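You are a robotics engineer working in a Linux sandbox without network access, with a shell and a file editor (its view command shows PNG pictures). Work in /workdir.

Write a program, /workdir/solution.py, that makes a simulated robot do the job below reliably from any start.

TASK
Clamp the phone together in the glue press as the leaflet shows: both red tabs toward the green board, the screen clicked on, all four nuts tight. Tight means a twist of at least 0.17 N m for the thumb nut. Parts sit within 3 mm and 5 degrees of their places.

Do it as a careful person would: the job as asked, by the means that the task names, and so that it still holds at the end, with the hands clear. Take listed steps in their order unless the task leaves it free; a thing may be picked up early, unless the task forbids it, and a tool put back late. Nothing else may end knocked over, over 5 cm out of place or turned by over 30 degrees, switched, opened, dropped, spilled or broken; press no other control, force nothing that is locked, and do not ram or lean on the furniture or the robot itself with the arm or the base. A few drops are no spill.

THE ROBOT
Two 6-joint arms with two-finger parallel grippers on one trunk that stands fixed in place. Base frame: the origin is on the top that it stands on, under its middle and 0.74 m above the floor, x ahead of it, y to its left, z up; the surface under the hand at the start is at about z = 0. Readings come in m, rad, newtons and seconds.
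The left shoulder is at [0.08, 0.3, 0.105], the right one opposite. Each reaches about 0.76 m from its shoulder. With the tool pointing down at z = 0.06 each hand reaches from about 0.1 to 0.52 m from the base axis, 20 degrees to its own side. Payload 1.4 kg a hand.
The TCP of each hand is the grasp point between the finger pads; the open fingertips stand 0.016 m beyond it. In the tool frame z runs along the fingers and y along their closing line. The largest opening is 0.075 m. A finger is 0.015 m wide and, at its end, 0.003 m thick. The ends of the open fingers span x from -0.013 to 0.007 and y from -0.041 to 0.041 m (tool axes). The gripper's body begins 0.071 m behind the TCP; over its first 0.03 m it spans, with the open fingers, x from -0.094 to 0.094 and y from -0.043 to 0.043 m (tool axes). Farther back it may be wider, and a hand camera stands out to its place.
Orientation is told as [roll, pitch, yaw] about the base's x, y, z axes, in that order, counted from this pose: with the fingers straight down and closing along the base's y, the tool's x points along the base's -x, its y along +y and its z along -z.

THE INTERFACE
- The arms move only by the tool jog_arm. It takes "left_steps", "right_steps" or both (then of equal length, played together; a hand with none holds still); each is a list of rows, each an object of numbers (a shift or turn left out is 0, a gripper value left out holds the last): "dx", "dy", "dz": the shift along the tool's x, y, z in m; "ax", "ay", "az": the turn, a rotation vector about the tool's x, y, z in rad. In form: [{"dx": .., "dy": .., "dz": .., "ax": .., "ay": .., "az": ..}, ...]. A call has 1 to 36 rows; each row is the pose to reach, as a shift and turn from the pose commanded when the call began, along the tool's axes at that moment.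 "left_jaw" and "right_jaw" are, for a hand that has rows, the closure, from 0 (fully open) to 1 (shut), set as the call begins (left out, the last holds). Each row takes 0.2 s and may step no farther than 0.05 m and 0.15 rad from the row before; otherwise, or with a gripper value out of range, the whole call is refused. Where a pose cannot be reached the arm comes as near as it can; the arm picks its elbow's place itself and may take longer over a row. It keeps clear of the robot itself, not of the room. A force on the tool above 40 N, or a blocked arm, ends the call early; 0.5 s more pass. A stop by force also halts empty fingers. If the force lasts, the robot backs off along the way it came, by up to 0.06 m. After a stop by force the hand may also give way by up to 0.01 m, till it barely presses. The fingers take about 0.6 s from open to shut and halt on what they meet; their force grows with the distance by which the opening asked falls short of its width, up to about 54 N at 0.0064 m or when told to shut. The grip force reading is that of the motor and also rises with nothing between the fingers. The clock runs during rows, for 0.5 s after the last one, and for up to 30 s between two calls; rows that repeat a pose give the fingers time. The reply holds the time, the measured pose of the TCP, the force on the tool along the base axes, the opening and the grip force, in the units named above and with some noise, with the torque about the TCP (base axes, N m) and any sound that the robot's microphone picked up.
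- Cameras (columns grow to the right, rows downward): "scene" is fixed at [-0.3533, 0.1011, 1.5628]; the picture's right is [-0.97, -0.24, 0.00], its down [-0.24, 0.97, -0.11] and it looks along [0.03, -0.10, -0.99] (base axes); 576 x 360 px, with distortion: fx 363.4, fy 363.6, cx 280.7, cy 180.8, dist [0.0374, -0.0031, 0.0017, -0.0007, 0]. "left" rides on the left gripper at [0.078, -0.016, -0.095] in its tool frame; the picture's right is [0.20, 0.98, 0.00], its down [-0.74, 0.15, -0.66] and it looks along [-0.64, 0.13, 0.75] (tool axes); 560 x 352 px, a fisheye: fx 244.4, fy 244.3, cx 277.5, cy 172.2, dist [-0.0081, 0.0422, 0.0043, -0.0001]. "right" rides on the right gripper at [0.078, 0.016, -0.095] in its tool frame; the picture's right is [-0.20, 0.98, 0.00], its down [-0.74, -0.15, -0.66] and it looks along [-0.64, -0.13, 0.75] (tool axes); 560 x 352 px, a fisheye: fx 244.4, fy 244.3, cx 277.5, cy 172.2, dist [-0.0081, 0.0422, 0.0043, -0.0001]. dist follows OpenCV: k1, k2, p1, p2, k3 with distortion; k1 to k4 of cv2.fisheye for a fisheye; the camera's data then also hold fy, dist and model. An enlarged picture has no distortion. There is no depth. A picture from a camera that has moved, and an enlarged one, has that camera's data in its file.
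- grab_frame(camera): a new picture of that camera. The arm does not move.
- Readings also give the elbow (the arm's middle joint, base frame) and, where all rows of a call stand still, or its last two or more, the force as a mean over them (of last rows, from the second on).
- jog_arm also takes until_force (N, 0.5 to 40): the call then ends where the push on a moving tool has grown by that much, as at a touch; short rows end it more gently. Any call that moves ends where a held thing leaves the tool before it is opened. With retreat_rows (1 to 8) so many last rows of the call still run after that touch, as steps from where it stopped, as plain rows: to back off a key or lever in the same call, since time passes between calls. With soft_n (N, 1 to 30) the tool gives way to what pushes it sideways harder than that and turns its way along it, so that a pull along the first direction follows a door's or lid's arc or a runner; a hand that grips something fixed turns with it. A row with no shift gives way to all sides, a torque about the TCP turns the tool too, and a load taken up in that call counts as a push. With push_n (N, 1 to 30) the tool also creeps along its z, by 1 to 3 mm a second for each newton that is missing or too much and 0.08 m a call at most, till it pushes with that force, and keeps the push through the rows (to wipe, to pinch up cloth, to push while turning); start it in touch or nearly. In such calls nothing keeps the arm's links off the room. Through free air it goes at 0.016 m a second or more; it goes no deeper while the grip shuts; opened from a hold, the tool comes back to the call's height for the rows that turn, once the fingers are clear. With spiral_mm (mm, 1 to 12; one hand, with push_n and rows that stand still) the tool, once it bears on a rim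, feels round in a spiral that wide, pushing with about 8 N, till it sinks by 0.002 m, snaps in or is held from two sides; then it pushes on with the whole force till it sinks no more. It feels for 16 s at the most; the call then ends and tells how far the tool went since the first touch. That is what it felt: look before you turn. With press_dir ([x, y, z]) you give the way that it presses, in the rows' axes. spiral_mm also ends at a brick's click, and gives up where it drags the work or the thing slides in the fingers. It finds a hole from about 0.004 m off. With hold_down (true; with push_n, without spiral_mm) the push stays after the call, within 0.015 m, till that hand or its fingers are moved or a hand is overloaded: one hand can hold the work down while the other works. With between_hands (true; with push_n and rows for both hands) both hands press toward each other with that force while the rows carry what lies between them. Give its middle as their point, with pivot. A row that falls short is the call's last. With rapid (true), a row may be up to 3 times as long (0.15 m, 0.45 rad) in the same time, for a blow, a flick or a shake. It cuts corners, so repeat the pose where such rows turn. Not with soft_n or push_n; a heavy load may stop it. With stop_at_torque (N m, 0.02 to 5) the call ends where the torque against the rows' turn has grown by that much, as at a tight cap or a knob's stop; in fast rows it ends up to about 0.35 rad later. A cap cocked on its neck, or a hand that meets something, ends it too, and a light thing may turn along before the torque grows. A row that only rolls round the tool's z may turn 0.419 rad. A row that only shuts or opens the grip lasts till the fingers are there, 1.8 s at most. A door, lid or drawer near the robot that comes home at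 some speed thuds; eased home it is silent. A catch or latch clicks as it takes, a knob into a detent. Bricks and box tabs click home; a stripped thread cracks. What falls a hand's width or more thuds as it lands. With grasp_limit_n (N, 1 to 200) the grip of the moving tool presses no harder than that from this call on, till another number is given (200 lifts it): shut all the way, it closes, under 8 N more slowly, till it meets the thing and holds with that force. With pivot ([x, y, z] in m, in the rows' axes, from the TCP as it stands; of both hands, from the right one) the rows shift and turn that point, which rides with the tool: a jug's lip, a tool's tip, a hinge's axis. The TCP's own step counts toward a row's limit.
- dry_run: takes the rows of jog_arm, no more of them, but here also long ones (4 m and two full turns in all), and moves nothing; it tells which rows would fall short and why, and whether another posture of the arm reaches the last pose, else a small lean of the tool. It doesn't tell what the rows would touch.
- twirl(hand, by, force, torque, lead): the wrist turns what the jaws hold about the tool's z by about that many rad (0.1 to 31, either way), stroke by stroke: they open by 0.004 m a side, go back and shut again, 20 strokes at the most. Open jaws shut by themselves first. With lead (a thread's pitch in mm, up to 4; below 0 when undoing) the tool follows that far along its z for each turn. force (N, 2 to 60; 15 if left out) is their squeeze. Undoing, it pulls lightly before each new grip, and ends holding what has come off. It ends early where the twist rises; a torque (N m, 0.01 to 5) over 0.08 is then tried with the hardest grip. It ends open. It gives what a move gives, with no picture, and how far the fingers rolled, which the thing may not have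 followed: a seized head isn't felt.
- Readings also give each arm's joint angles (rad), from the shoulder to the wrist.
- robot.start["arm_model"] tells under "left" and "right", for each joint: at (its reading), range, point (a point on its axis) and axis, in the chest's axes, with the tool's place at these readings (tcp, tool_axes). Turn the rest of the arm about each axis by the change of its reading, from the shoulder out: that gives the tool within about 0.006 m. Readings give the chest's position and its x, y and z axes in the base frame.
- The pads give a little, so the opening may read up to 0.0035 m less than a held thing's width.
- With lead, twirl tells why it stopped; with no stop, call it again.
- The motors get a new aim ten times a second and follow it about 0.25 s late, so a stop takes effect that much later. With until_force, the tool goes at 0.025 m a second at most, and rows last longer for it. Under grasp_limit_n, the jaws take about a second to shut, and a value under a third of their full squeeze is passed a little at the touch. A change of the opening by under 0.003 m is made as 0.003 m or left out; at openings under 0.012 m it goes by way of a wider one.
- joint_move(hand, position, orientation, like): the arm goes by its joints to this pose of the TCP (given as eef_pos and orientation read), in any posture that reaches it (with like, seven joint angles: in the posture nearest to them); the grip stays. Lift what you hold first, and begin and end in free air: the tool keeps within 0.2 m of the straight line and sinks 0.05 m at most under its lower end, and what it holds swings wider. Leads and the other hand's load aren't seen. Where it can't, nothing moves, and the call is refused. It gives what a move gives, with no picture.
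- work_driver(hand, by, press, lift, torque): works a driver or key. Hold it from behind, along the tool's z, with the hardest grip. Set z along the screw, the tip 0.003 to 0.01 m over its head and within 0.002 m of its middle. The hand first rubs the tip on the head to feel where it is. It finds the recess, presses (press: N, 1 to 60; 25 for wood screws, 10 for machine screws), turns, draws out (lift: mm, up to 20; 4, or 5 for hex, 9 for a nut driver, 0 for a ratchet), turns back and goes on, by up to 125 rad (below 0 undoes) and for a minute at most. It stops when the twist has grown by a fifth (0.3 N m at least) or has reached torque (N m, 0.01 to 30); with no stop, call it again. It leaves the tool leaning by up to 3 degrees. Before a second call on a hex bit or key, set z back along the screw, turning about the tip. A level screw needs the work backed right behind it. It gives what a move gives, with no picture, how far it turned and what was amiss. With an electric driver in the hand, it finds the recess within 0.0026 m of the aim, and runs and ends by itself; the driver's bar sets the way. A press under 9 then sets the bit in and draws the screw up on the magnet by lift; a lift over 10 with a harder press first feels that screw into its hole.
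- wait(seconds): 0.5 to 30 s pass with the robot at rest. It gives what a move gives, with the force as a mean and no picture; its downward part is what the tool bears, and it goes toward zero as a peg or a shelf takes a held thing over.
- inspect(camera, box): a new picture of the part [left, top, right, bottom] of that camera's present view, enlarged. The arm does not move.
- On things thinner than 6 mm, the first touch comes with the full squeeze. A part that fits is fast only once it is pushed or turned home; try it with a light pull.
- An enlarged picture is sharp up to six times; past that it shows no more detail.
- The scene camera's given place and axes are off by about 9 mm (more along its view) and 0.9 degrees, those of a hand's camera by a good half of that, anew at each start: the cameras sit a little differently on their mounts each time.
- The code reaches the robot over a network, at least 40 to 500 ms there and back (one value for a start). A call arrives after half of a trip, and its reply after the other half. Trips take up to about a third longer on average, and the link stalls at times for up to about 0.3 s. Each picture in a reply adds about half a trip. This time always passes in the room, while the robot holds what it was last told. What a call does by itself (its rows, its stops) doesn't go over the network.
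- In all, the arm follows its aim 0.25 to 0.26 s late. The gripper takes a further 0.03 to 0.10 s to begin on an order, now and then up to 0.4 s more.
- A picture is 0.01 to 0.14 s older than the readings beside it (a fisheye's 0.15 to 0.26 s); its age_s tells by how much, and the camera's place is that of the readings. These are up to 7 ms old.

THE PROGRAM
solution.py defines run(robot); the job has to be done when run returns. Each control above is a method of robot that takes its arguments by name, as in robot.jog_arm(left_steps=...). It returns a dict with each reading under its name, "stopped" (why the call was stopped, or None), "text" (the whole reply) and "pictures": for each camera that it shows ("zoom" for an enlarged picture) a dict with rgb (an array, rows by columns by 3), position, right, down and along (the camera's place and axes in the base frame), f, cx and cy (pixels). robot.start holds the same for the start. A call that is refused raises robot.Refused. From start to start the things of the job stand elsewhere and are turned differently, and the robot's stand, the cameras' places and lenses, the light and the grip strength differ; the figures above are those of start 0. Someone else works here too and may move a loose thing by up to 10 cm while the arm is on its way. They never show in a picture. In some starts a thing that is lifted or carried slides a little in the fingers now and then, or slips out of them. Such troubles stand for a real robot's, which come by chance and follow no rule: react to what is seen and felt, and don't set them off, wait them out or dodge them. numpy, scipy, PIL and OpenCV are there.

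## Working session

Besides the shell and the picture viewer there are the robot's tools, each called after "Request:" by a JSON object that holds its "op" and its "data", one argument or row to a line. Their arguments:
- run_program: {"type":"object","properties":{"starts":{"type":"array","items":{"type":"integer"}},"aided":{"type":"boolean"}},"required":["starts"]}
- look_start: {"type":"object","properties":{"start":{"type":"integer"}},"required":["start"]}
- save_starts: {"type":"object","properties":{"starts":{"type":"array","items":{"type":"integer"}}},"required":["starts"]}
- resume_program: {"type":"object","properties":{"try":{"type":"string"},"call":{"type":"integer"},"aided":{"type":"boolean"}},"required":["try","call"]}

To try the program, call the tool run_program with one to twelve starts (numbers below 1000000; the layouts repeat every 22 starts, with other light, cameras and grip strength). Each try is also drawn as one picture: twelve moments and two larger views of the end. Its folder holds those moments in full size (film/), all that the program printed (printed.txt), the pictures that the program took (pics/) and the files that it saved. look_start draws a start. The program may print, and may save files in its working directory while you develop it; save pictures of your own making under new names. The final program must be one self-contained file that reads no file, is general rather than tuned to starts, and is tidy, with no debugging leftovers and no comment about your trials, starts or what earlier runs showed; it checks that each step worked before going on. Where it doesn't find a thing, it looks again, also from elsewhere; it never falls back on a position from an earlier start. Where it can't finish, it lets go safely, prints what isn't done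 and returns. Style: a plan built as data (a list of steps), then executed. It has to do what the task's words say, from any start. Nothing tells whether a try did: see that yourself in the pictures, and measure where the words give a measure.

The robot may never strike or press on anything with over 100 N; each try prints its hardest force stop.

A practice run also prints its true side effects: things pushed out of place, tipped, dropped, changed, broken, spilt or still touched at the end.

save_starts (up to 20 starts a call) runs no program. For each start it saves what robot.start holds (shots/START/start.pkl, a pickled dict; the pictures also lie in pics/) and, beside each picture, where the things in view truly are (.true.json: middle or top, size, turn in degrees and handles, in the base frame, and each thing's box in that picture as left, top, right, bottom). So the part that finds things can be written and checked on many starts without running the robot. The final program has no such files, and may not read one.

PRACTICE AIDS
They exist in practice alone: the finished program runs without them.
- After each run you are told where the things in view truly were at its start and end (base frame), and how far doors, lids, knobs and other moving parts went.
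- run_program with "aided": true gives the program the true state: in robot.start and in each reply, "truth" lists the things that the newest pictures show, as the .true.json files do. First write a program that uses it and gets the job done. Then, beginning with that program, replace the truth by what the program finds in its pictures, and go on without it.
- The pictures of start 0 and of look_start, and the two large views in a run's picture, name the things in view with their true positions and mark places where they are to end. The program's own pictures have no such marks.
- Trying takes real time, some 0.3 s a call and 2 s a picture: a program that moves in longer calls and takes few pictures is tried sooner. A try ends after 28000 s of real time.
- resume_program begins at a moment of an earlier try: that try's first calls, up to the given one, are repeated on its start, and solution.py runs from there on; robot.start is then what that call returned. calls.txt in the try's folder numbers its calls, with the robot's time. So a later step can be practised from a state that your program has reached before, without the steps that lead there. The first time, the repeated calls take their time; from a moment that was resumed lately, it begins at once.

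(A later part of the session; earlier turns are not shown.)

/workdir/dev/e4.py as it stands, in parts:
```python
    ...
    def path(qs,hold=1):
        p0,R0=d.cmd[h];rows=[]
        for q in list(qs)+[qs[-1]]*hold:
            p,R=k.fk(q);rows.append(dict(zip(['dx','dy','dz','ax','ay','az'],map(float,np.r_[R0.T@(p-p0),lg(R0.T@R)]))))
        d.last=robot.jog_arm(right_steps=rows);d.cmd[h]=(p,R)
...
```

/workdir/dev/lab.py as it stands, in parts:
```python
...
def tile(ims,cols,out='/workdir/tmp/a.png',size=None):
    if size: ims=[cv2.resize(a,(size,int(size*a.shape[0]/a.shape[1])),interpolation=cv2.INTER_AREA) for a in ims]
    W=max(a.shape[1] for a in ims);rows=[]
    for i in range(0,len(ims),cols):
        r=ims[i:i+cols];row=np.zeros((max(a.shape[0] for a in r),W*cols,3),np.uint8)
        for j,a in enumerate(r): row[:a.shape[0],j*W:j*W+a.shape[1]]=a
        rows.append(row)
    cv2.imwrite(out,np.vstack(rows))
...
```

```bash
cd /workdir; cat tmp/parts1.py; echo ------; cat tmp/parts2.py; echo -----; cat tmp/fing.py; echo ----; cat tmp/cal1.py; echo; cat dev/e3.py; cat dev/e4.py; cat tmp/tile.py; python -c "
import pickle;d=pickle.load(open('tmp/base_poses2.pkl','rb'));print(d[0] if isinstance(d,(list,tuple)) and isinstance(d[0],dict) else type(d))
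print(pickle.load(open('tmp/parts2.pkl','rb')))"
```

```text
import sys;sys.path.insert(0,'dev')
from lab import *
def base(p):
    S=[slab(p['L'],p['W'],0,12,p['r'],'blue','upper'),slab(p['pl'],p['pw'],12,12+p['ph'],p['pr'],'black')]
    for sx in(1,-1):
        for sy in(1,-1):
            c=lambda d,a:circle(d,sx*p[a+'x'],sy*p[a+'y'])
            S+=[mark(c(p['sd'],'s'),12+p['sh'],'steel'),Solid(layers((c(p['pd'],'p'),12),(c(p['pd'],'p'),12+p['pz']-3),(c(p['pd2'],'p'),12+p['pz'])),'steel','upper'),
             Solid(layers((c(p['td'],'t'),12),(c(p['td'],'t'),12+p['tz']-.7),(c(p['td']-1.4,'t'),12+p['tz'])),'steel','upper')]
    return Model(S)
pb=dict(L=200.,W=126.,r=2,pr=.7,pl=92.,pw=42.,ph=8.,sd=9,sx=90.,sy=53.,sh=1,pd=4.8,pd2=3,px=72.8,py=22.,pz=11.,td=5.6,tx=36.,ty=47.,tz=48.)
def stop(p):
    W=p['W']/2;H=p['H']
    S=[Solid([(x,y,z) for y in(-W,W) for x,z in[(p['xo'],0),(p['xo'],H),(p['xi']+p['cw'],H),(p['xi'],H-p['ch']),(p['xi'],0)]],'orange')]
    for s in(1,-1):
        S+=[Solid([(x,s*y,z) for x in(p['xe'],p['xi']) for y,z in[(W,0),(W,H),(p['yi']+p['cw'],H),(p['yi'],H-p['ch']),(p['yi'],0)]],'orange'),mark(circle(p['hd'],0,s*p['hy']),H,'hole')]
    return Model(S,1.5)
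ps=dict(W=76.,H=26.,xo=10.,xi=-10.,xe=-22.,yi=29.8,cw=3.,ch=5.,hd=6.,hy=22.)
if __name__=='__main__':
    L=pickle.load(open('runs/005_start0/log.pkl','rb'));Ts=pickle.load(open('tmp/base_poses.pkl','rb'));T0=flat(.268,-.093,0,-np.pi/2)
    V=[View(e['pic']) for e in L];m=base(pb)
    obs=[[[v],fit_pose([v],m,T,[.03,.03,.02,.1,.1,.1],reaches=(20,10,6,3),expected=T0).pose,[.03,.03,.02,.1,.1,.1],(),T0] for v,T in zip(V,Ts)]
    fit_params(base,pb,[k for k in pb if k not in('sx',)],obs,5)
    pickle.dump(([o[1] for o in obs],pb),open('tmp/base_poses2.pkl','wb'))
    for v,o in zip(V,obs): v.pose=T0@inverse(o[1])@v.pose
    m=stop(ps);sc=[(base(pb),T0)];O=[]
    for c,y in(([.349,-.11],180),([.433,-.056],12)):
        S0=flat(*c,0,np.radians(y))@flat(.006);f=fit_pose(V,m,S0,[.01,.01,.002,.01,.01,.1],sc,(30,20,12,6,3));print(f.support,gap(f.pose,S0));O.append([V,f.pose,[.01,.01,.002,.01,.01,.1],sc,S0])
    fit_params(stop,ps,list(ps),O[:1],5)
    m=stop(ps);print(gap(O[0][1],O[0][4]))
    tile([overlay(v,[(m,O[0][1]),(m,O[1][1])],sc,k=1.5) for v in V[12:52:20]],2)
------
import sys;sys.path.insert(0,'dev')
from lab import *
L=pickle.load(open('runs/006_start0/log.pkl','rb'))
def bar(p): return Model([prism(rectangle(p['w'],p['l']),0,p['h'],'red')]+[mark(circle(p['d'],0,s*p['y']),p['h'],'hole') for s in(1,-1)],1.5)
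def plate(p): return Model([prism(rectangle(p['l'],p['w']),0,6,'grey','top'),prism(circle(p['nd'],sides=24),6,6+p['nh'],'black','upper'),Solid(layers((circle(p['kd'],sides=24),6+p['nh']),(circle(p['kd'],sides=24),5+p['kh']),(circle(p['kd']-2,sides=24),6+p['kh'])),'black')],1.5)
def pad(p): return Model([slab(p['l'],p['w'],0,p['h'],p['r'],'green')],1.5)
def screen(p): return Model([prism(rectangle(p['l'],p['w'],round_by=p['r']),0,p['h'],'black'),mark(rectangle(p['tl'],p['tw'],p['tx']),p['h']+p['tz'],'red')],1.5)
def battery(p): return Model([prism(rectangle(p['l'],p['w']),0,p['h'],'black'),mark(rectangle(p['tl'],p['tw'],p['tx']),p['h'],'red')],1.5)
def nut(p): return Model([prism(circle(p['d'],sides=24),p['z'],14,'brass'),mark(circle(p['hd']),14,'hole')],1)
def body(p):
    S=[prism(rectangle(p['l'],p['w'],round_by=p['r']),0,6.5,'grey','top'),mark(rectangle(p['l']-2*p['t'],p['w']-2*p['t'],round_by=p['r2']),6.5,'black')]
    return Model(S,1.5)
def board(p): return Model(body(pB).solids+[mark(rectangle(p['x1']-p['x0'],p['w'],(p['x0']+p['x1'])/2),p['z'],'green'),mark(rectangle(p['cl'],p['cw'],p['cx'],p['cy']),p['cz'],'steel')],1.5)
pB=dict(l=124.,w=58.,r=7.,t=2.5,r2=4.5)
J=[(bar,dict(w=18.,l=120.,h=10.,d=7.,y=47.),'l',[0,1,2],flat(.411,-.298,.012,np.radians(5))),
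(plate,dict(l=123.,w=58.,nd=10.,nh=9.,kd=14.,kh=20.),'l',[3,4,5,8],flat(.347,-.294,.012,np.radians(83))),
(pad,dict(l=122.,w=57.,h=8.,r=1.),'l',[6,7,8],flat(.247,-.312,.012,np.radians(-85))),
(screen,dict(l=124.,w=58.,h=2.,r=7.,tl=14.,tw=18.,tx=47.,tz=0.),'l',[19,20,21],flat(.334,.12,.012,np.radians(-91))),
(battery,dict(l=65.,w=36.,h=4.,tl=14.,tw=18.,tx=25.),'l',[30,31],flat(.11,-.015,0,np.radians(87))),
(nut,dict(d=23.6,z=3.,hd=6.6),'d',[17,18],flat(.151,-.137,0,0)),
(body,pB,'l',[22,24,26,28],flat(.238,.121,.012,np.radians(-91)))]
ims=[];keep={}
for b,p,fix,ids,T0 in J:
    m=b(p);obs=[]
    for i in ids:
        v=View(L[i]['pic']);sp=[.02,.02,.02,.05,.05,.05];best=None
        for dz in(0,.008,.016):
          for dy in(-.008,0,.008):
            f=fit_pose([v],m,flat(0,dy,dz)@T0,sp,reaches=(60,40,20,12,6,3,3),expected=T0)
            if best is None or f.count>best.count: best=f
        obs.append([[v],best.pose,sp,(),T0])
    print(b.__name__);fit_params(b,p,[k for k in p if k!=fix],obs,6);m=b(p);keep[b.__name__]=(p,[o[1] for o in obs],ids)
    ims+=[overlay(o[0][0],[(m,o[1])]) for o in obs[:3 if b in(body,plate) else 2]]
tile(ims,4,size=420);pickle.dump(keep,open('tmp/parts2.pkl','wb'))
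-----
import sys;sys.path.insert(0,'dev')
from lab import *
import base as B
HS=[0,2,23,42,62]
def fingers(p,w):
    S=[]
    for s in(1,-1):
        secs=[[(x,s*(w/2+y),16-h) for x,ys in((p['f%d'%i],(p['i%d'%i],p['t%d'%i])),(p['b%d'%i],(p['i%d'%i],p['t%d'%i]))) for y in ys] for i,h in enumerate(HS)]
        S+=[Solid(secs[0]+secs[1]+secs[2],'black','upper')]+[Solid(secs[i]+secs[i+1],'black','upper') for i in(2,3)]
    return Model(S,1.5)
p={'f0': 5.5, 'f1': 6.5, 'f2': 6.5, 'f3': 6.5, 'f4': 6.5, 'b0': -4.5, 'b1': -6.5, 'b2': -24, 'b3': -41, 'b4': -66, 't0': 1.88, 't1': 2.35, 't2': 6.43, 't3': 13.5, 't4': 24.0, 'i0': 0., 'i1': 0.0, 'i2': 0., 'i3': 1.0, 'i4': 2.98}
if __name__=='__main__':
    L=pickle.load(open('runs/006_start0/log.pkl','rb'));obs=[]
    for e in L[36:44]:
        h=e['cam'];T=frame(*B.pose(e['read'],h));obs.append([[View(e['pic'])],T,[.003]*3+[.002]*3,(),T,round(e['read'][h+'_gripper_width']*1000,1)])
    for i in range(20):
        s=pickle.load(open(f'shots/{i}/start.pkl','rb'))
        for h in HANDS: T=frame(*B.pose(s,h));obs.append([[View(s['pictures'][h])],T,[.003]*3+[.003]*3,(),T,74.9])
    for e in L[32:36]:
        T=frame(*B.pose(e['read'],'right'));obs.append([[View(e['pic'])],flat(z=.015)@T,[.01]*3+[.04]*3,(),T,74.9])
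    for o in obs:
        m=fingers(p,o[5]);k=o[0][0].f/244
        o[1]=max((fit_pose(o[0],m,o[1]@flat(*d),o[2],reaches=[int(r*k) for r in(12,8,5)]+[4,3],expected=o[4]) for d in [(0,0,0)]+list(np.vstack([np.eye(3),-np.eye(3)])*.005)),key=lambda f:f.count).pose
    fit_params(fingers,p,[k for k in p if k not in('i1',)],obs,8)
    G=np.array([gap(inverse(o[4])@o[1],np.eye(4)) for o in obs])*1000;print(G[:8].round(2));print(G[8:48].mean(0),G[8:48].std(0));print(G[8:20].round(2))
    tile([overlay(o[0][0],[(fingers(p,o[5]),o[1])],gain=2) for o in obs[:1]+obs[3:5]+obs[10:11]+obs[-4:-2]],3);print({k:round(float(v),2) for k,v in p.items()})
----
import sys;sys.path.insert(0,'dev')
from lab import *
import base as B
from scipy.optimize import least_squares
L=pickle.load(open('runs/005_start0/log.pkl','rb'));Ts,pb=pickle.load(open('tmp/base_poses2.pkl','rb'));P=flat(.2647,-.0895,0,-np.pi/2)
s=pickle.load(open('shots/0/start.pkl','rb'))
for h in('right','left'):
    k=B.Kin(s['arm_model'][h]);D=[];prev=B.Q(s,h)
    for e,T in zip(L,Ts):
        if e['cam']!=h: continue
        Cg=camera_pose(e['pic']);Ct=P@inverse(T)@Cg;p,R=B.pose(e['read'],h);q=B.Q(e['read'],h);qc,_=k.ik(*e['cmd'],q)
        D.append((q,Cg,Ct,frame(p,R),np.sign(q-prev),qc-q));prev=q
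    M=[inverse(d[3])@d[1] for d in D];print(h,'mount',np.mean([m[:3,3] for m in M],0),np.std([m[:3,3] for m in M],0),np.std([gap(m,M[0])[3:] for m in M],0))
    M0=frame(np.mean([m[:3,3] for m in M],0),Rotation.from_matrix([m[:3,:3] for m in M]).mean().as_matrix())
    rows=[];Y=[]
    for q,Cg,Ct,Tt,sg,lag in D:
        Tr=Cg@inverse(M0);Tq=Ct@inverse(M0);y=gap(Tq,Tr);p,R,J=k.fk(q,True)
        rows.append((J,R,q,sg,lag,p));Y.append(y)
    Y=np.array(Y);print(np.c_[[r[2] for r in rows],Y*[1e3,1e3,1e3,57,57,57]].round(2)[::2])
    def feats(names,J,R,q,sg,lag,p):
        c=[];pr=[]
        if 'off' in names: c.append(J);pr+=[.05]*6
        if 'mount' in names: c.append(np.kron(np.eye(2),R));pr+=[.005]*3+[.05]*3
        if 'base' in names: c.append(np.block([[np.eye(3),-np.cross(np.eye(3),p-[.26,-.09,0])],[np.zeros((3,3)),np.eye(3)]]));pr+=[.002]*3+[.005]*3
        if 'lash' in names: c.append(J*sg);pr+=[.01]*6
        if 'lag' in names: c.append(J*lag);pr+=[1]*6
        if 'gain' in names: c.append(J*(q-k.q0));pr+=[.02]*6
        if 'grav' in names: 
            g=J[2]+np.cross(J[3:].T,-R[:,2]*.12-R[:,0]*.04)[:,2];c.append(J*g);pr+=[.1]*6
        return np.hstack(c),np.array(pr)
    W=np.array([1/.0005]*3+[1/.003]*3)
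    for names in(['off'],['mount'],['off','mount'],['off','mount','base'],['off','mount','lash'],['off','mount','lag'],['off','mount','gain'],['off','mount','grav'],['off','mount','base','lash','gain','grav']):
        A=np.array([feats(names,*r)[0] for r in rows]);pr=feats(names,*rows[0])[1];Aw=(A*W[:,None]).reshape(-1,len(pr));x=np.linalg.solve(Aw.T@Aw+np.diag(1/pr**2),Aw.T@(Y*W).ravel())
        print(names,((Y-A@x).std(0)*[1e3,1e3,1e3,57,57,57]).round(2));
        if len(names)>1: print('    ',x.round(4))

def run(robot):
    d=Dev(robot);rng=np.random.default_rng(2)
    def views(h,name,c,rad,specs,extra=()):
        for dist,yaw,pitch,ang in specs:
            p,R=viewpose(h,np.array(c),dist,yaw,pitch,0,ang);q,ok=d.kin[h].ik(p,R,Q(robot.start,h))
            if not ok or ok<.02 or p[2]<.075: print('skip',name,p,ok);continue
            p0,R0=d.cmd[h]
            d.go(h,p,R,hold=1);d.shot(h,boxfor(d,h,c,rad),tag=name)
            for n2,c2,r2 in extra: d.shot(h,boxfor(d,h,c2,r2),tag=n2)
    views('right','bar',[.411,-.298,.02],.075,[(.18,0,0,.4),(.18,1.3,0,.4),(.2,-.6,-.3,.35)])
    views('right','plate',[.347,-.294,.02],.075,[(.18,0,0,.4),(.18,1.3,0,.4),(.22,-.3,-.5,.3)])
    views('right','pad',[.247,-.312,.02],.075,[(.18,0,0,.4),(.18,1.3,0,.4),(.22,.6,-.4,.3)])
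    d.go('right',[.33,-.15,.13],rpy(0,0,.5))
    views('right','stop',[.433,-.056,.02],.05,[(.17,0,0,.5),(.17,1.3,0,.5),(.22,.2,-.5,.3),(.2,1.8,-.3,.4)])
    d.go('right',[.28,-.12,.13],rpy(0,0,.5))
    views('right','base',[.262,-.075,.02],.14,[(.25,.7,-.7,.3),(.22,1.5,-.5,.3)],extra=[('stud',[.214,-.04,.04],.03),('pin',[.24,-.003,.018],.02)])
    views('right','nut',[.151,-.137,.007],.025,[(.17,1.3,0,.5),(.21,1.5,-.5,.3)])
    d.go('right',[.28,-.2,.13],rpy(0,0,.5))
    d.go('left',[.3,.2,.12],rpy(0,0,-.5))
    views('left','screen',[.334,.12,.014],.075,[(.18,0,0,.4),(.18,-1.5,0,.4),(.22,-.6,-.5,.3)])
    views('left','body',[.238,.121,.016],.075,[(.18,0,0,.4),(.18,-1.5,0,.4),(.22,-.6,-.5,.3),(.17,-1.5,.1,.6)],extra=[('bodyz',[.238,.09,.016],.035)])
    views('left','battery',[.125,-.01,.004],.06,[(.2,-1.3,0,.4),(.22,-1.0,-.3,.3)])
    # the gripper, from the other hand
    d.go('left',[.25,.16,.14],rpy(0,0,-1.2))
    d.go('left',[.28,.12,.17],rpy(0,-1.0,-1.57))
    for yaw in(0,.8,1.57,2.5):
        d.go('right',[.28,-.12,.12],rpy(0,0,yaw),hold=1)
        d.shot('left',boxfor(d,'left',[.28,-.12,.18],.13),tag='gripper')
    for jaw in(0,.25,.5,.75,1):
        d.go('right',*d.cmd['right'],jaw=jaw,hold=4);d.shot('right',[170,110,385,240],tag='fingers')
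        d.go('left',*d.cmd['left'],jaw=jaw,hold=4);d.shot('left',[170,110,385,240],tag='fingers')
    d.save()
def run(robot):
    d=Dev(robot);rng=np.random.default_rng(3);h='right';k=d.kin[h];B=np.array([.265,-.09,.015])
    def shot(tag): d.shot(h,[120,0,435,200],tag=tag);d.log[-1]['cmd']=d.cmd[h]
    def path(qs,hold=1):
        p0,R0=d.cmd[h];rows=[]
        for q in list(qs)+[qs[-1]]*hold:
            p,R=k.fk(q);rows.append(dict(zip(['dx','dy','dz','ax','ay','az'],map(float,np.r_[R0.T@(p-p0),lg(R0.T@R)]))))
        d.last=robot.jog_arm(right_steps=rows);d.cmd[h]=(p,R)
    p0=np.array([.275,-.09,.085]);R0=rpy(0,0,.3)
    d.go(h,[.28,-.1,.13],rpy(0,.1,-.3));d.go(h,p0,R0);shot('t')
    for w in(.5,.5,2): d.last=robot.wait(seconds=w);shot('t')
    q0,_=k.ik(p0,R0,Q(d.last,h));sg=np.array([1,1,-1,1,1,1.])*[.5,.5,.5,1,1,1]
    for v in list(range(1,5))+list(range(3,-5,-1))+list(range(-3,2)):
        path([q0+sg*v*.01],3);shot('ramp')
    back=np.array([.015,-.02,-.03,.04,.035,.035])
    for i in range(10):
        q,_=k.ik(p0+rng.normal(0,.001,3),rv(rng.normal(0,.005,3))@R0,q0)
        path([q+back,q+back,q+back,q+back*.5,q],3);shot('same')
    for i in range(8):
        q,_=k.ik(p0+rng.normal(0,.002,3),rv(rng.normal(0,.01,3))@R0,q0);A=np.array([.008,.012,.012,.026,.03,.03])
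        seq=[]
        for n,a in enumerate([1,.88,.76,.64,.52,.4,.28]): seq+=[q+A*a*(-1)**n]*2
        path(seq+[q],2);shot('dither')
    d.save()
import sys,cv2,numpy as np
# tile.py out cols size rot files...
out=sys.argv[1];cols=int(sys.argv[2]);S=int(sys.argv[3]);rot=int(sys.argv[4]);ims=[]
for f in sys.argv[5:]:
    im=cv2.imread(f)
    if rot: im=im[::-1,::-1].copy()
    k=S/im.shape[1];im=cv2.resize(im,None,fx=k,fy=k,interpolation=cv2.INTER_AREA if k<1 else cv2.INTER_CUBIC)
    cv2.putText(im,f.split('/')[-1][:-4],(3,14),0,.45,(0,255,255),1);ims.append(im)
rows=[]
for i in range(0,len(ims),cols):
    r=ims[i:i+cols];H=max(a.shape[0] for a in r);row=np.zeros((H,S*cols,3),np.uint8)
    for j,a in enumerate(r): row[:a.shape[0],j*S:j*S+a.shape[1]]=a[:,:S]
    rows.append(row)
cv2.imwrite(out,np.vstack(rows))
<class 'tuple'>
{'bar': ({'w': np.float64(17.80948364536466), 'l': 120.0, 'h': np.float64(10.194517052087896), 'd': np.float64(7.303214210259476), 'y': np.float64(47.13316342892295)}, [array([[ 0.9975165 , -0.06992756, -0.00842414,  0.40955278],
       [ 0.07010814,  0.99726284,  0.02348763, -0.30397955],
       [ 0.00675865, -0.0240199 ,  0.99968863,  0.01486877],
       [ 0.        ,  0.        ,  0.        ,  1.        ]]), array([[ 0.99644055, -0.08387401, -0.00844839,  0.41495727],
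       [ 0.08413906,  0.99570908,  0.03852338, -0.30236318],
       [ 0.00518103, -0.03909709,  0.99922198,  0.0173942 ],
       [ 0.        ,  0.        ,  0.        ,  1.        ]]), array([[ 0.99795551, -0.06294548, -0.01107578,  0.40920058],
       [ 0.06292655,  0.99801606, -0.00205003, -0.30381887],
       [ 0.01118284,  0.00134888,  0.99993656,  0.01385088],
       [ 0.        ,  0.        ,  0.        ,  1.        ]])], [0, 1, 2]), 'plate': ({'l': 123.0, 'w': np.float64(58.14878980267741), 'nd': np.float64(11.68653791260865), 'nh': np.float64(8.380957958630265), 'kd': np.float64(17.731777482542647), 'kh': np.float64(20.455188123016164)}, [array([[ 0.1347653 , -0.99081799,  0.01086385,  0.34230502],
       [ 0.99069393,  0.13494328,  0.01777208, -0.29968408],
       [-0.0190749 ,  0.00836769,  0.99978304,  0.01429424],
       [ 0.        ,  0.        ,  0.        ,  1.        ]]), array([[ 0.13285966, -0.99108841, -0.00959531,  0.35043499],
       [ 0.99098639,  0.13266597,  0.01859354, -0.29825351],
       [-0.01715487, -0.01197915,  0.99978108,  0.01498487],
       [ 0.        ,  0.        ,  0.        ,  1.        ]]), array([[ 0.16499052, -0.98623209, -0.01115308,  0.34443729],
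       [ 0.98626923,  0.16489366,  0.00911507, -0.29988747],
       [-0.0071505 , -0.01250384,  0.99989626,  0.01514695],
       [ 0.        ,  0.        ,  0.        ,  1.        ]]), array([[ 0.1447027 , -0.98927063,  0.02011824,  0.34438839],
       [ 0.98944044,  0.14483808,  0.00543553, -0.30112317],
       [-0.0082911 ,  0.01911926,  0.99978283,  0.01088638],
       [ 0.        ,  0.        ,  0.        ,  1.        ]])], [3, 4, 5, 8]), 'pad': ({'l': 122.0, 'w': np.float64(56.90929106170299), 'h': np.float64(7.068399569658297), 'r': np.float64(1.509832568475192)}, [array([[ 0.07951082,  0.99658903,  0.02209831,  0.24142092],
       [-0.99671938,  0.07914596,  0.01692343, -0.31766379],
       [ 0.01511671, -0.02337141,  0.99961256,  0.0178531 ],
       [ 0.        ,  0.        ,  0.        ,  1.        ]]), array([[ 0.08461409,  0.99641242,  0.00165434,  0.24969118],
       [-0.99607704,  0.08454221,  0.02613686, -0.31847374],
       [ 0.02590323, -0.00385939,  0.99965701,  0.0187353 ],
       [ 0.        ,  0.        ,  0.        ,  1.        ]]), array([[ 0.07057522,  0.99731613,  0.01948516,  0.24345316],
       [-0.99749446,  0.0704651 ,  0.00628208, -0.3175845 ],
       [ 0.00489219, -0.01987969,  0.99979041,  0.01489306],
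       [ 0.        ,  0.        ,  0.        ,  1.        ]])], [6, 7, 8]), 'screen': ({'l': 124.0, 'w': np.float64(58.13152024981584), 'h': np.float64(1.9031396608021864), 'r': np.float64(7.614901166095368), 'tl': np.float64(14.386924333213951), 'tw': np.float64(18.35999509868496), 'tx': np.float64(47.02484309887871), 'tz': np.float64(0.2055816795863447)}, [array([[-0.00874335,  0.9999612 , -0.00107344,  0.33326967],
       [-0.99968519, -0.00871568,  0.02352801,  0.11799716],
       [ 0.02351774,  0.00127882,  0.9997226 ,  0.02234626],
       [ 0.        ,  0.        ,  0.        ,  1.        ]]), array([[-0.02345565,  0.99971704,  0.00395917,  0.33637046],
       [-0.99898101, -0.02359076,  0.03847632,  0.11475052],
       [ 0.03855884, -0.00305265,  0.99925167,  0.02271483],
       [ 0.        ,  0.        ,  0.        ,  1.        ]]), array([[-0.01017509,  0.99983682, -0.01492635,  0.33474693],
       [-0.99920954, -0.00959278,  0.03857806,  0.11886642],
       [ 0.03842858,  0.01530709,  0.9991441 ,  0.02566605],
       [ 0.        ,  0.        ,  0.        ,  1.        ]])], [19, 20, 21]), 'battery': ({'l': 65.0, 'w': np.float64(36.22247298430102), 'h': np.float64(4.646355381187464), 'tl': np.float64(14.707435027974968), 'tw': np.float64(18.612717416398112), 'tx': np.float64(25.36730602607382)}, [array([[ 0.0487355 , -0.99815593,  0.0361882 ,  0.10558462],
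       [ 0.99814665,  0.04999303,  0.03469824, -0.02005946],
       [-0.03644341,  0.0344301 ,  0.99874243,  0.01384038],
       [ 0.        ,  0.        ,  0.        ,  1.        ]]), array([[ 0.06576772, -0.99705391,  0.03947278,  0.10631589],
       [ 0.99574695,  0.06813651,  0.06201148, -0.02251917],
       [-0.06451832,  0.03522655,  0.99729458,  0.01385224],
       [ 0.        ,  0.        ,  0.        ,  1.        ]])], [30, 31]), 'nut': ({'d': 23.6, 'z': np.float64(3.6669548226751436), 'hd': np.float64(6.61654040530542)}, [array([[ 0.99868403,  0.02124705, -0.04667732,  0.15525805],
       [-0.02659358,  0.9927657 , -0.11708564, -0.13954842],
       [ 0.04385191,  0.11817288,  0.99202428,  0.00669558],
       [ 0.        ,  0.        ,  0.        ,  1.        ]]), array([[ 0.9999059 , -0.00331313, -0.0133119 ,  0.15256043],
       [ 0.00328818,  0.9999928 , -0.00189584, -0.13987526],
       [ 0.01331808,  0.00185189,  0.9999096 ,  0.00166089],
       [ 0.        ,  0.        ,  0.        ,  1.        ]])], [17, 18]), 'body': ({'l': 124.0, 'w': np.float64(58.61381254348601), 'r': np.float64(8.153934859771521), 't': np.float64(2.187816708353643), 'r2': np.float64(5.898337449534921)}, [array([[-0.00881313,  0.99995876,  0.00219452,  0.2357004 ],
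       [-0.99935522, -0.00888415,  0.03478828,  0.11849933],
       [ 0.03480634, -0.00188651,  0.9993923 ,  0.02475035],
       [ 0.        ,  0.        ,  0.        ,  1.        ]]), array([[-0.02560182,  0.99947145,  0.02003426,  0.23797714],
       [-0.99867556, -0.02646584,  0.04412132,  0.11580073],
       [ 0.04462822, -0.01887814,  0.99882528,  0.02340182],
       [ 0.        ,  0.        ,  0.        ,  1.        ]]), array([[-0.01767319,  0.99983862,  0.00322313,  0.23370913],
       [-0.99895883, -0.01779306,  0.04200783,  0.11907939],
       [ 0.0420584 , -0.00247736,  0.99911208,  0.02583918],
       [ 0.        ,  0.        ,  0.        ,  1.        ]]), array([[-0.02378904,  0.9994633 ,  0.0225211 ,  0.23715304],
       [-0.99904056, -0.02459548,  0.03623554,  0.11753063],
       [ 0.03677001, -0.02163749,  0.99908948,  0.022776  ],
       [ 0.        ,  0.        ,  0.        ,  1.        ]])], [22, 24, 26, 28])}
```

View /workdir/start0/pics/000_scene.png

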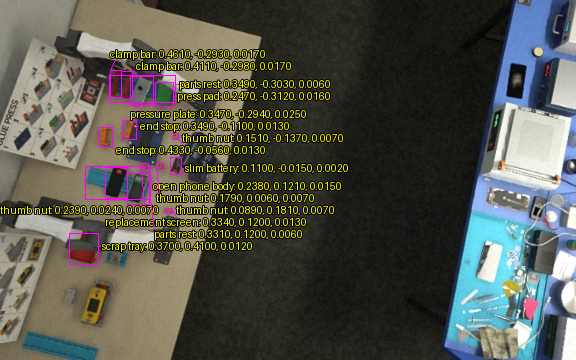

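```bash
cd /workdir; ls runs/006_start0 runs/006_start0/pics | head -70; cat tmp/dump.py; python - <<'E'
import json,glob
print(glob.glob('shots/0/*')+glob.glob('shots/0/pics/*'))
f=[x for x in glob.glob('shots/0/**/*.true.json',recursive=True) if 'scene' in x][0]
d=json.load(open(f));print(json.dumps(d)[:2500])
E
```

```text
runs/006_start0:
calls.txt
film
film.png
log.pkl
pics
printed.txt
solution.py
t

runs/006_start0/pics:
000_left.json
000_left.png
000_right.json
000_right.png
000_scene.json
000_scene.png
002_zoom.json
002_zoom.png
004_zoom.json
004_zoom.png
007_zoom.json
007_zoom.png
009_zoom.json
009_zoom.png
012_zoom.json
012_zoom.png
014_zoom.json
014_zoom.png
017_zoom.json
017_zoom.png
019_zoom.json
019_zoom.png
022_zoom.json
022_zoom.png
025_zoom.json
025_zoom.png
028_zoom.json
028_zoom.png
032_zoom.json
032_zoom.png
033_zoom.json
033_zoom.png
034_zoom.json
034_zoom.png
036_zoom.json
036_zoom.png
037_zoom.json
037_zoom.png
038_zoom.json
038_zoom.png
040_zoom.json
040_zoom.png
043_zoom.json
043_zoom.png
048_zoom.json
048_zoom.png
050_zoom.json
050_zoom.png
053_zoom.json
053_zoom.png
055_zoom.json
055_zoom.png
056_zoom.json
056_zoom.png
059_zoom.json
059_zoom.png
060_zoom.json
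060_zoom.png
062_zoom.json
import pickle,cv2,sys,os
R=sys.argv[1];L=pickle.load(open(R+'/log.pkl','rb'));os.makedirs(R+'/t',exist_ok=True)
for i,e in enumerate(L): cv2.imwrite(f"{R}/t/{i:02d}_{e['tag']}.png",e['pic']['rgb'][:,:,::-1])
['shots/0/start.pkl', 'shots/0/pics', 'shots/0/pics/000_scene.png', 'shots/0/pics/000_left.json', 'shots/0/pics/000_left.png', 'shots/0/pics/000_scene.json', 'shots/0/pics/000_scene.true.json', 'shots/0/pics/000_right.true.json', 'shots/0/pics/000_right.png', 'shots/0/pics/000_left.true.json', 'shots/0/pics/000_right.json']
{"time_s": 0.0, "things": [{"name": "end stop", "centre": [0.433, -0.056, 0.013], "size": [0.032, 0.076, 0.026], "yaw": 12.0, "tilt": 0, "foot_top_z": [0.0, 0.026], "box": [99, 127, 112, 147]}, {"name": "end stop", "centre": [0.349, -0.11, 0.013], "size": [0.032, 0.076, 0.026], "yaw": 180.0, "tilt": 0, "foot_top_z": [0.0, 0.026], "box": [122, 120, 136, 139]}, {"name": "open phone body", "centre": [0.238, 0.121, 0.015], "size": [0.124, 0.058, 0.006], "yaw": -91.0, "tilt": 0, "foot_top_z": [0.012, 0.019], "box": [127, 173, 149, 204]}, {"name": "slim battery", "centre": [0.11, -0.015, 0.002], "size": [0.065, 0.036, 0.004], "yaw": 87.0, "tilt": 0, "foot_top_z": [0.0, 0.004], "box": [170, 157, 181, 174]}, {"name": "press pad", "centre": [0.247, -0.312, 0.016], "size": [0.122, 0.057, 0.008], "yaw": -85.0, "tilt": 0, "foot_top_z": [0.012, 0.02], "box": [155, 82, 173, 106]}, {"name": "pressure plate", "centre": [0.347, -0.294, 0.025], "size": [0.123, 0.058, 0.026], "yaw": 83.0, "tilt": 0, "foot_top_z": [0.012, 0.038], "box": [130, 76, 153, 105]}, {"name": "clamp bar", "centre": [0.411, -0.298, 0.017], "size": [0.018, 0.12, 0.01], "yaw": 5.0, "tilt": 0, "foot_top_z": [0.012, 0.022], "box": [121, 71, 132, 99]}, {"name": "clamp bar",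 "centre": [0.461, -0.293, 0.017], "size": [0.018, 0.12, 0.01], "yaw": 5.0, "tilt": 0, "foot_top_z": [0.012, 0.022], "box": [110, 70, 121, 97]}, {"name": "replacement screen", "centre": [0.334, 0.12, 0.013], "size": [0.124, 0.058, 0.002], "yaw": -91.0, "tilt": 0, "foot_top_z": [0.012, 0.014], "box": [105, 167, 127, 198]}, {"name": "thumb nut", "centre": [0.179, 0.006, 0.007], "size": [0.024, 0.024, 0.014], "yaw": -65.0, "tilt": 0, "foot_top_z": [0.0, 0.014], "box": [156, 163, 163, 169]}, {"name": "thumb nut", "centre": [0.089, 0.181, 0.007], "size": [0.024, 0.024, 0.014], "yaw": 2.0, "tilt": 0, "foot_top_z": [0.0, 0.014], "box": [165, 208, 172, 213]}, {"name": "thumb nut", "centre": [0.239, 0.024, 0.007], "size": [0.024, 0.024, 0.014], "yaw": 79.0, "tilt": 0, "foot_top_z": [0.0, 0.014], "box": [141, 163, 148, 169]}, {"name": "thumb nut", "centre": [0.151, -0.137, 0.007], "size": [0.024, 0.024, 0.014], "yaw": 92.0, "tilt": 0, "foot_top_z": [0.0, 0.014], "box": [173, 133, 178, 139]}, {"name": "parts rest", "centre": [0.349, -0.303, 0.006], "size": [0.072, 0.28, 0.012], "yaw": -85.0, "tilt": 0, "foot_top_z": [0.0, 0.012], "box": [109, 75, 175, 102]}, {"name": "scrap tray", "centre": [0.37, 0.41, 0.012], "size": [0.11, 0.1, 0.024], "yaw": -90
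```

```bash
cd /workdir; python - <<'E'
import sys;sys.path.insert(0,'dev')
from lab import *
L=pickle.load(open('runs/006_start0/log.pkl','rb'))
print([(i,e['tag']) for i,e in enumerate(L)])
ims=[L[i]['pic']['rgb'][:,:,::-1].copy() for i in (0,3,6,9,13,17,19,22,30,32,36,42)]
tile(ims,4,size=420)
E
```

```text
[(0, 'bar'), (1, 'bar'), (2, 'bar'), (3, 'plate'), (4, 'plate'), (5, 'plate'), (6, 'pad'), (7, 'pad'), (8, 'pad'), (9, 'stop'), (10, 'stop'), (11, 'base'), (12, 'stud'), (13, 'pin'), (14, 'base'), (15, 'stud'), (16, 'pin'), (17, 'nut'), (18, 'nut'), (19, 'screen'), (20, 'screen'), (21, 'screen'), (22, 'body'), (23, 'bodyz'), (24, 'body'), (25, 'bodyz'), (26, 'body'), (27, 'bodyz'), (28, 'body'), (29, 'bodyz'), (30, 'battery'), (31, 'battery'), (32, 'gripper'), (33, 'gripper'), (34, 'gripper'), (35, 'gripper'), (36, 'fingers'), (37, 'fingers'), (38, 'fingers'), (39, 'fingers'), (40, 'fingers'), (41, 'fingers'), (42, 'fingers'), (43, 'fingers'), (44, 'fingers'), (45, 'fingers')]
```

View /workdir/tmp/a.png

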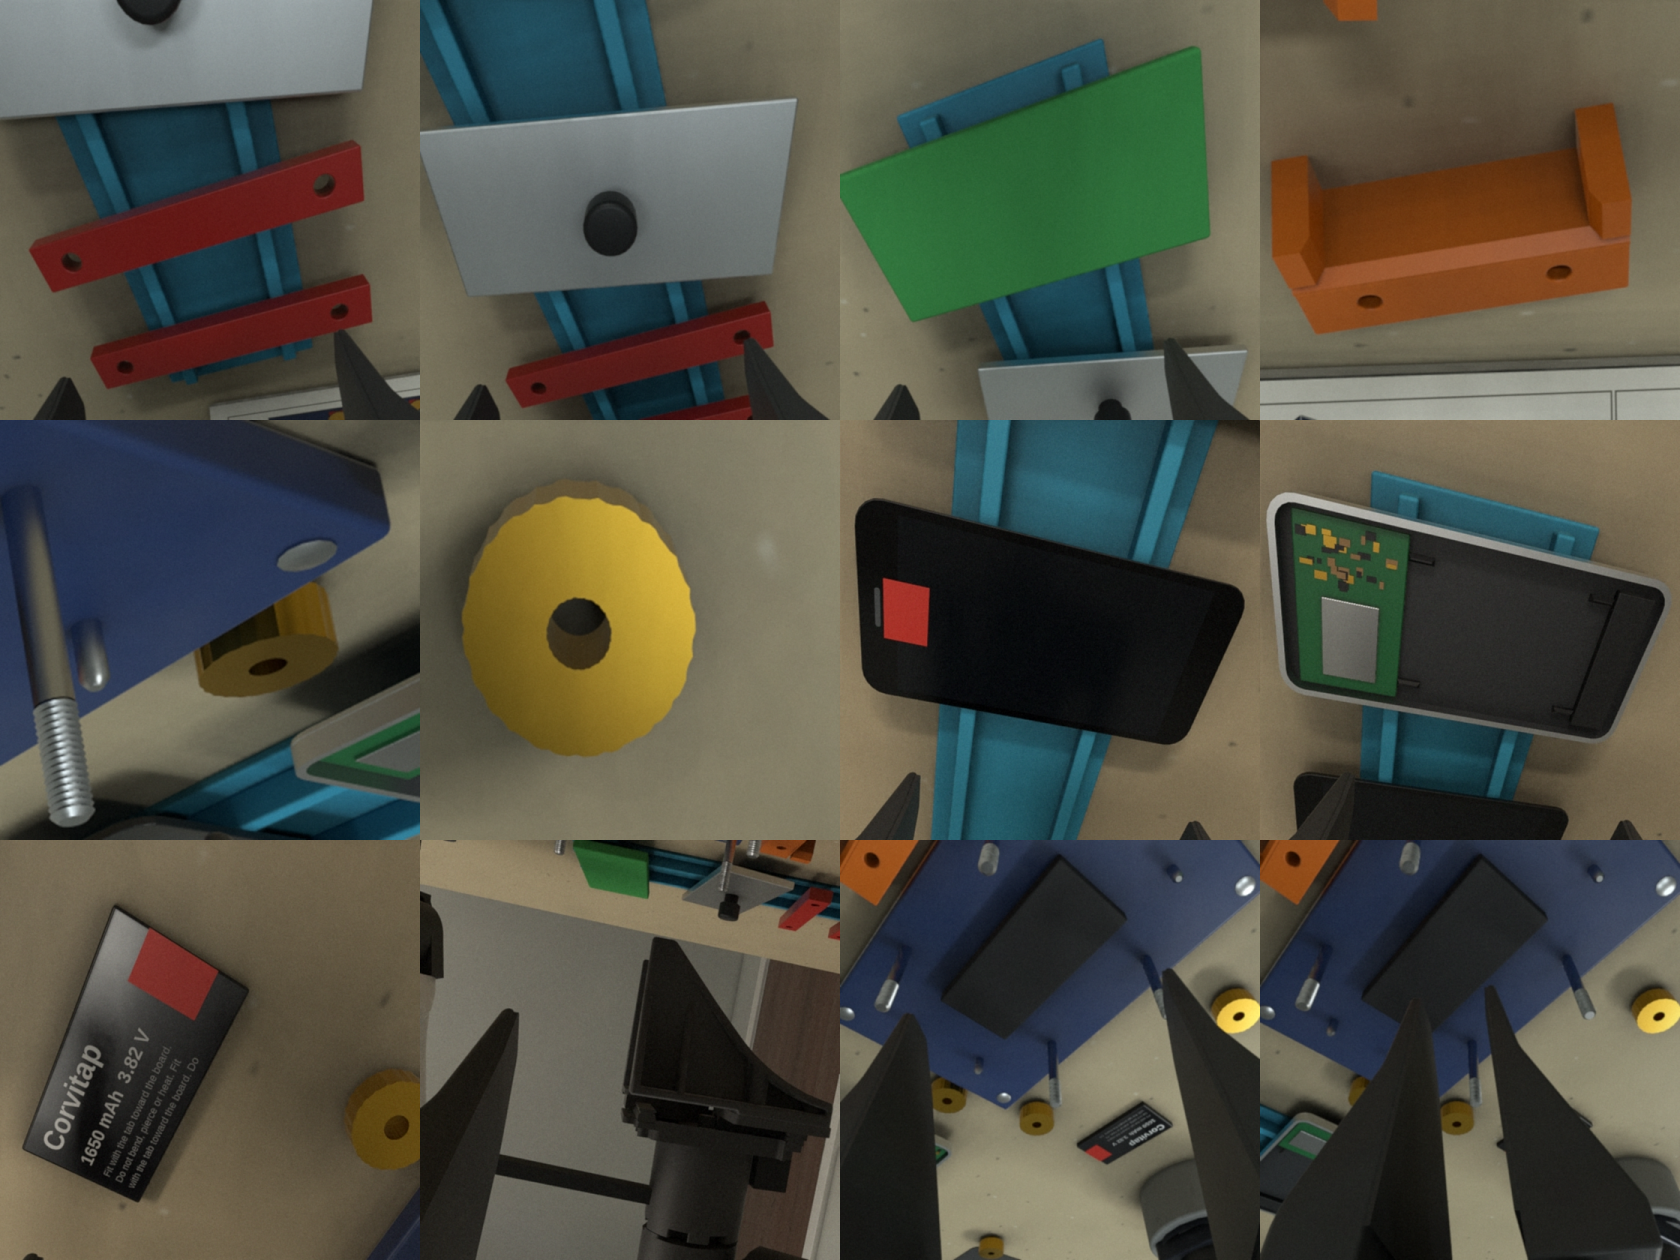

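```bash
cd /workdir; python - <<'E'
import json,glob,pickle,numpy as np
parts={'end stop','open phone body','slim battery','press pad','pressure plate','clamp bar','replacement screen','thumb nut'}
for i in range(20):
    T={}
    for c in('scene','left','right'):
        for t in json.load(open(f'shots/{i}/pics/000_{c}.true.json'))['things']: T[(t['name'],tuple(t['centre']))]=t
    print(i,'; '.join('%s %s %s %d'%(t['name'][:12],','.join('%d'%(x*1000) for x in t['centre'][:2]),'x'.join('%d'%(x*1000) for x in t['size']),t['yaw']) for t in T.values() if t['name'] not in parts and t['name'] not in('parts rest','scrap tray') and t['size'][2]>0.03 and abs(t['centre'][1])<.8))
E
```

```text
0 
1 
2 
3 leaflet 608,129 420x193x265 -91
4 leaflet 608,120 420x193x265 -92
5 leaflet 603,-108 420x193x265 -89
6 leaflet 614,60 420x193x265 -90
7 leaflet 573,-64 420x193x265 -135
8 
9 
10 
11 
12 leaflet 599,-122 420x193x265 -88
13 
14 
15 leaflet 614,110 420x193x265 -90
16 
17 leaflet 581,67 420x193x265 -89
18 
19 leaflet 614,210 420x193x265 -90
```

```bash
cd /workdir; python - <<'E'
import sys;sys.path.insert(0,'dev')
from lab import *
ims=[]
for i in range(20):
    s=pickle.load(open(f'shots/{i}/start.pkl','rb'));ims.append(s['pictures']['right']['rgb'][:,:,::-1].copy())
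tile(ims,4,size=420)
E
```

```text
(no output)
```

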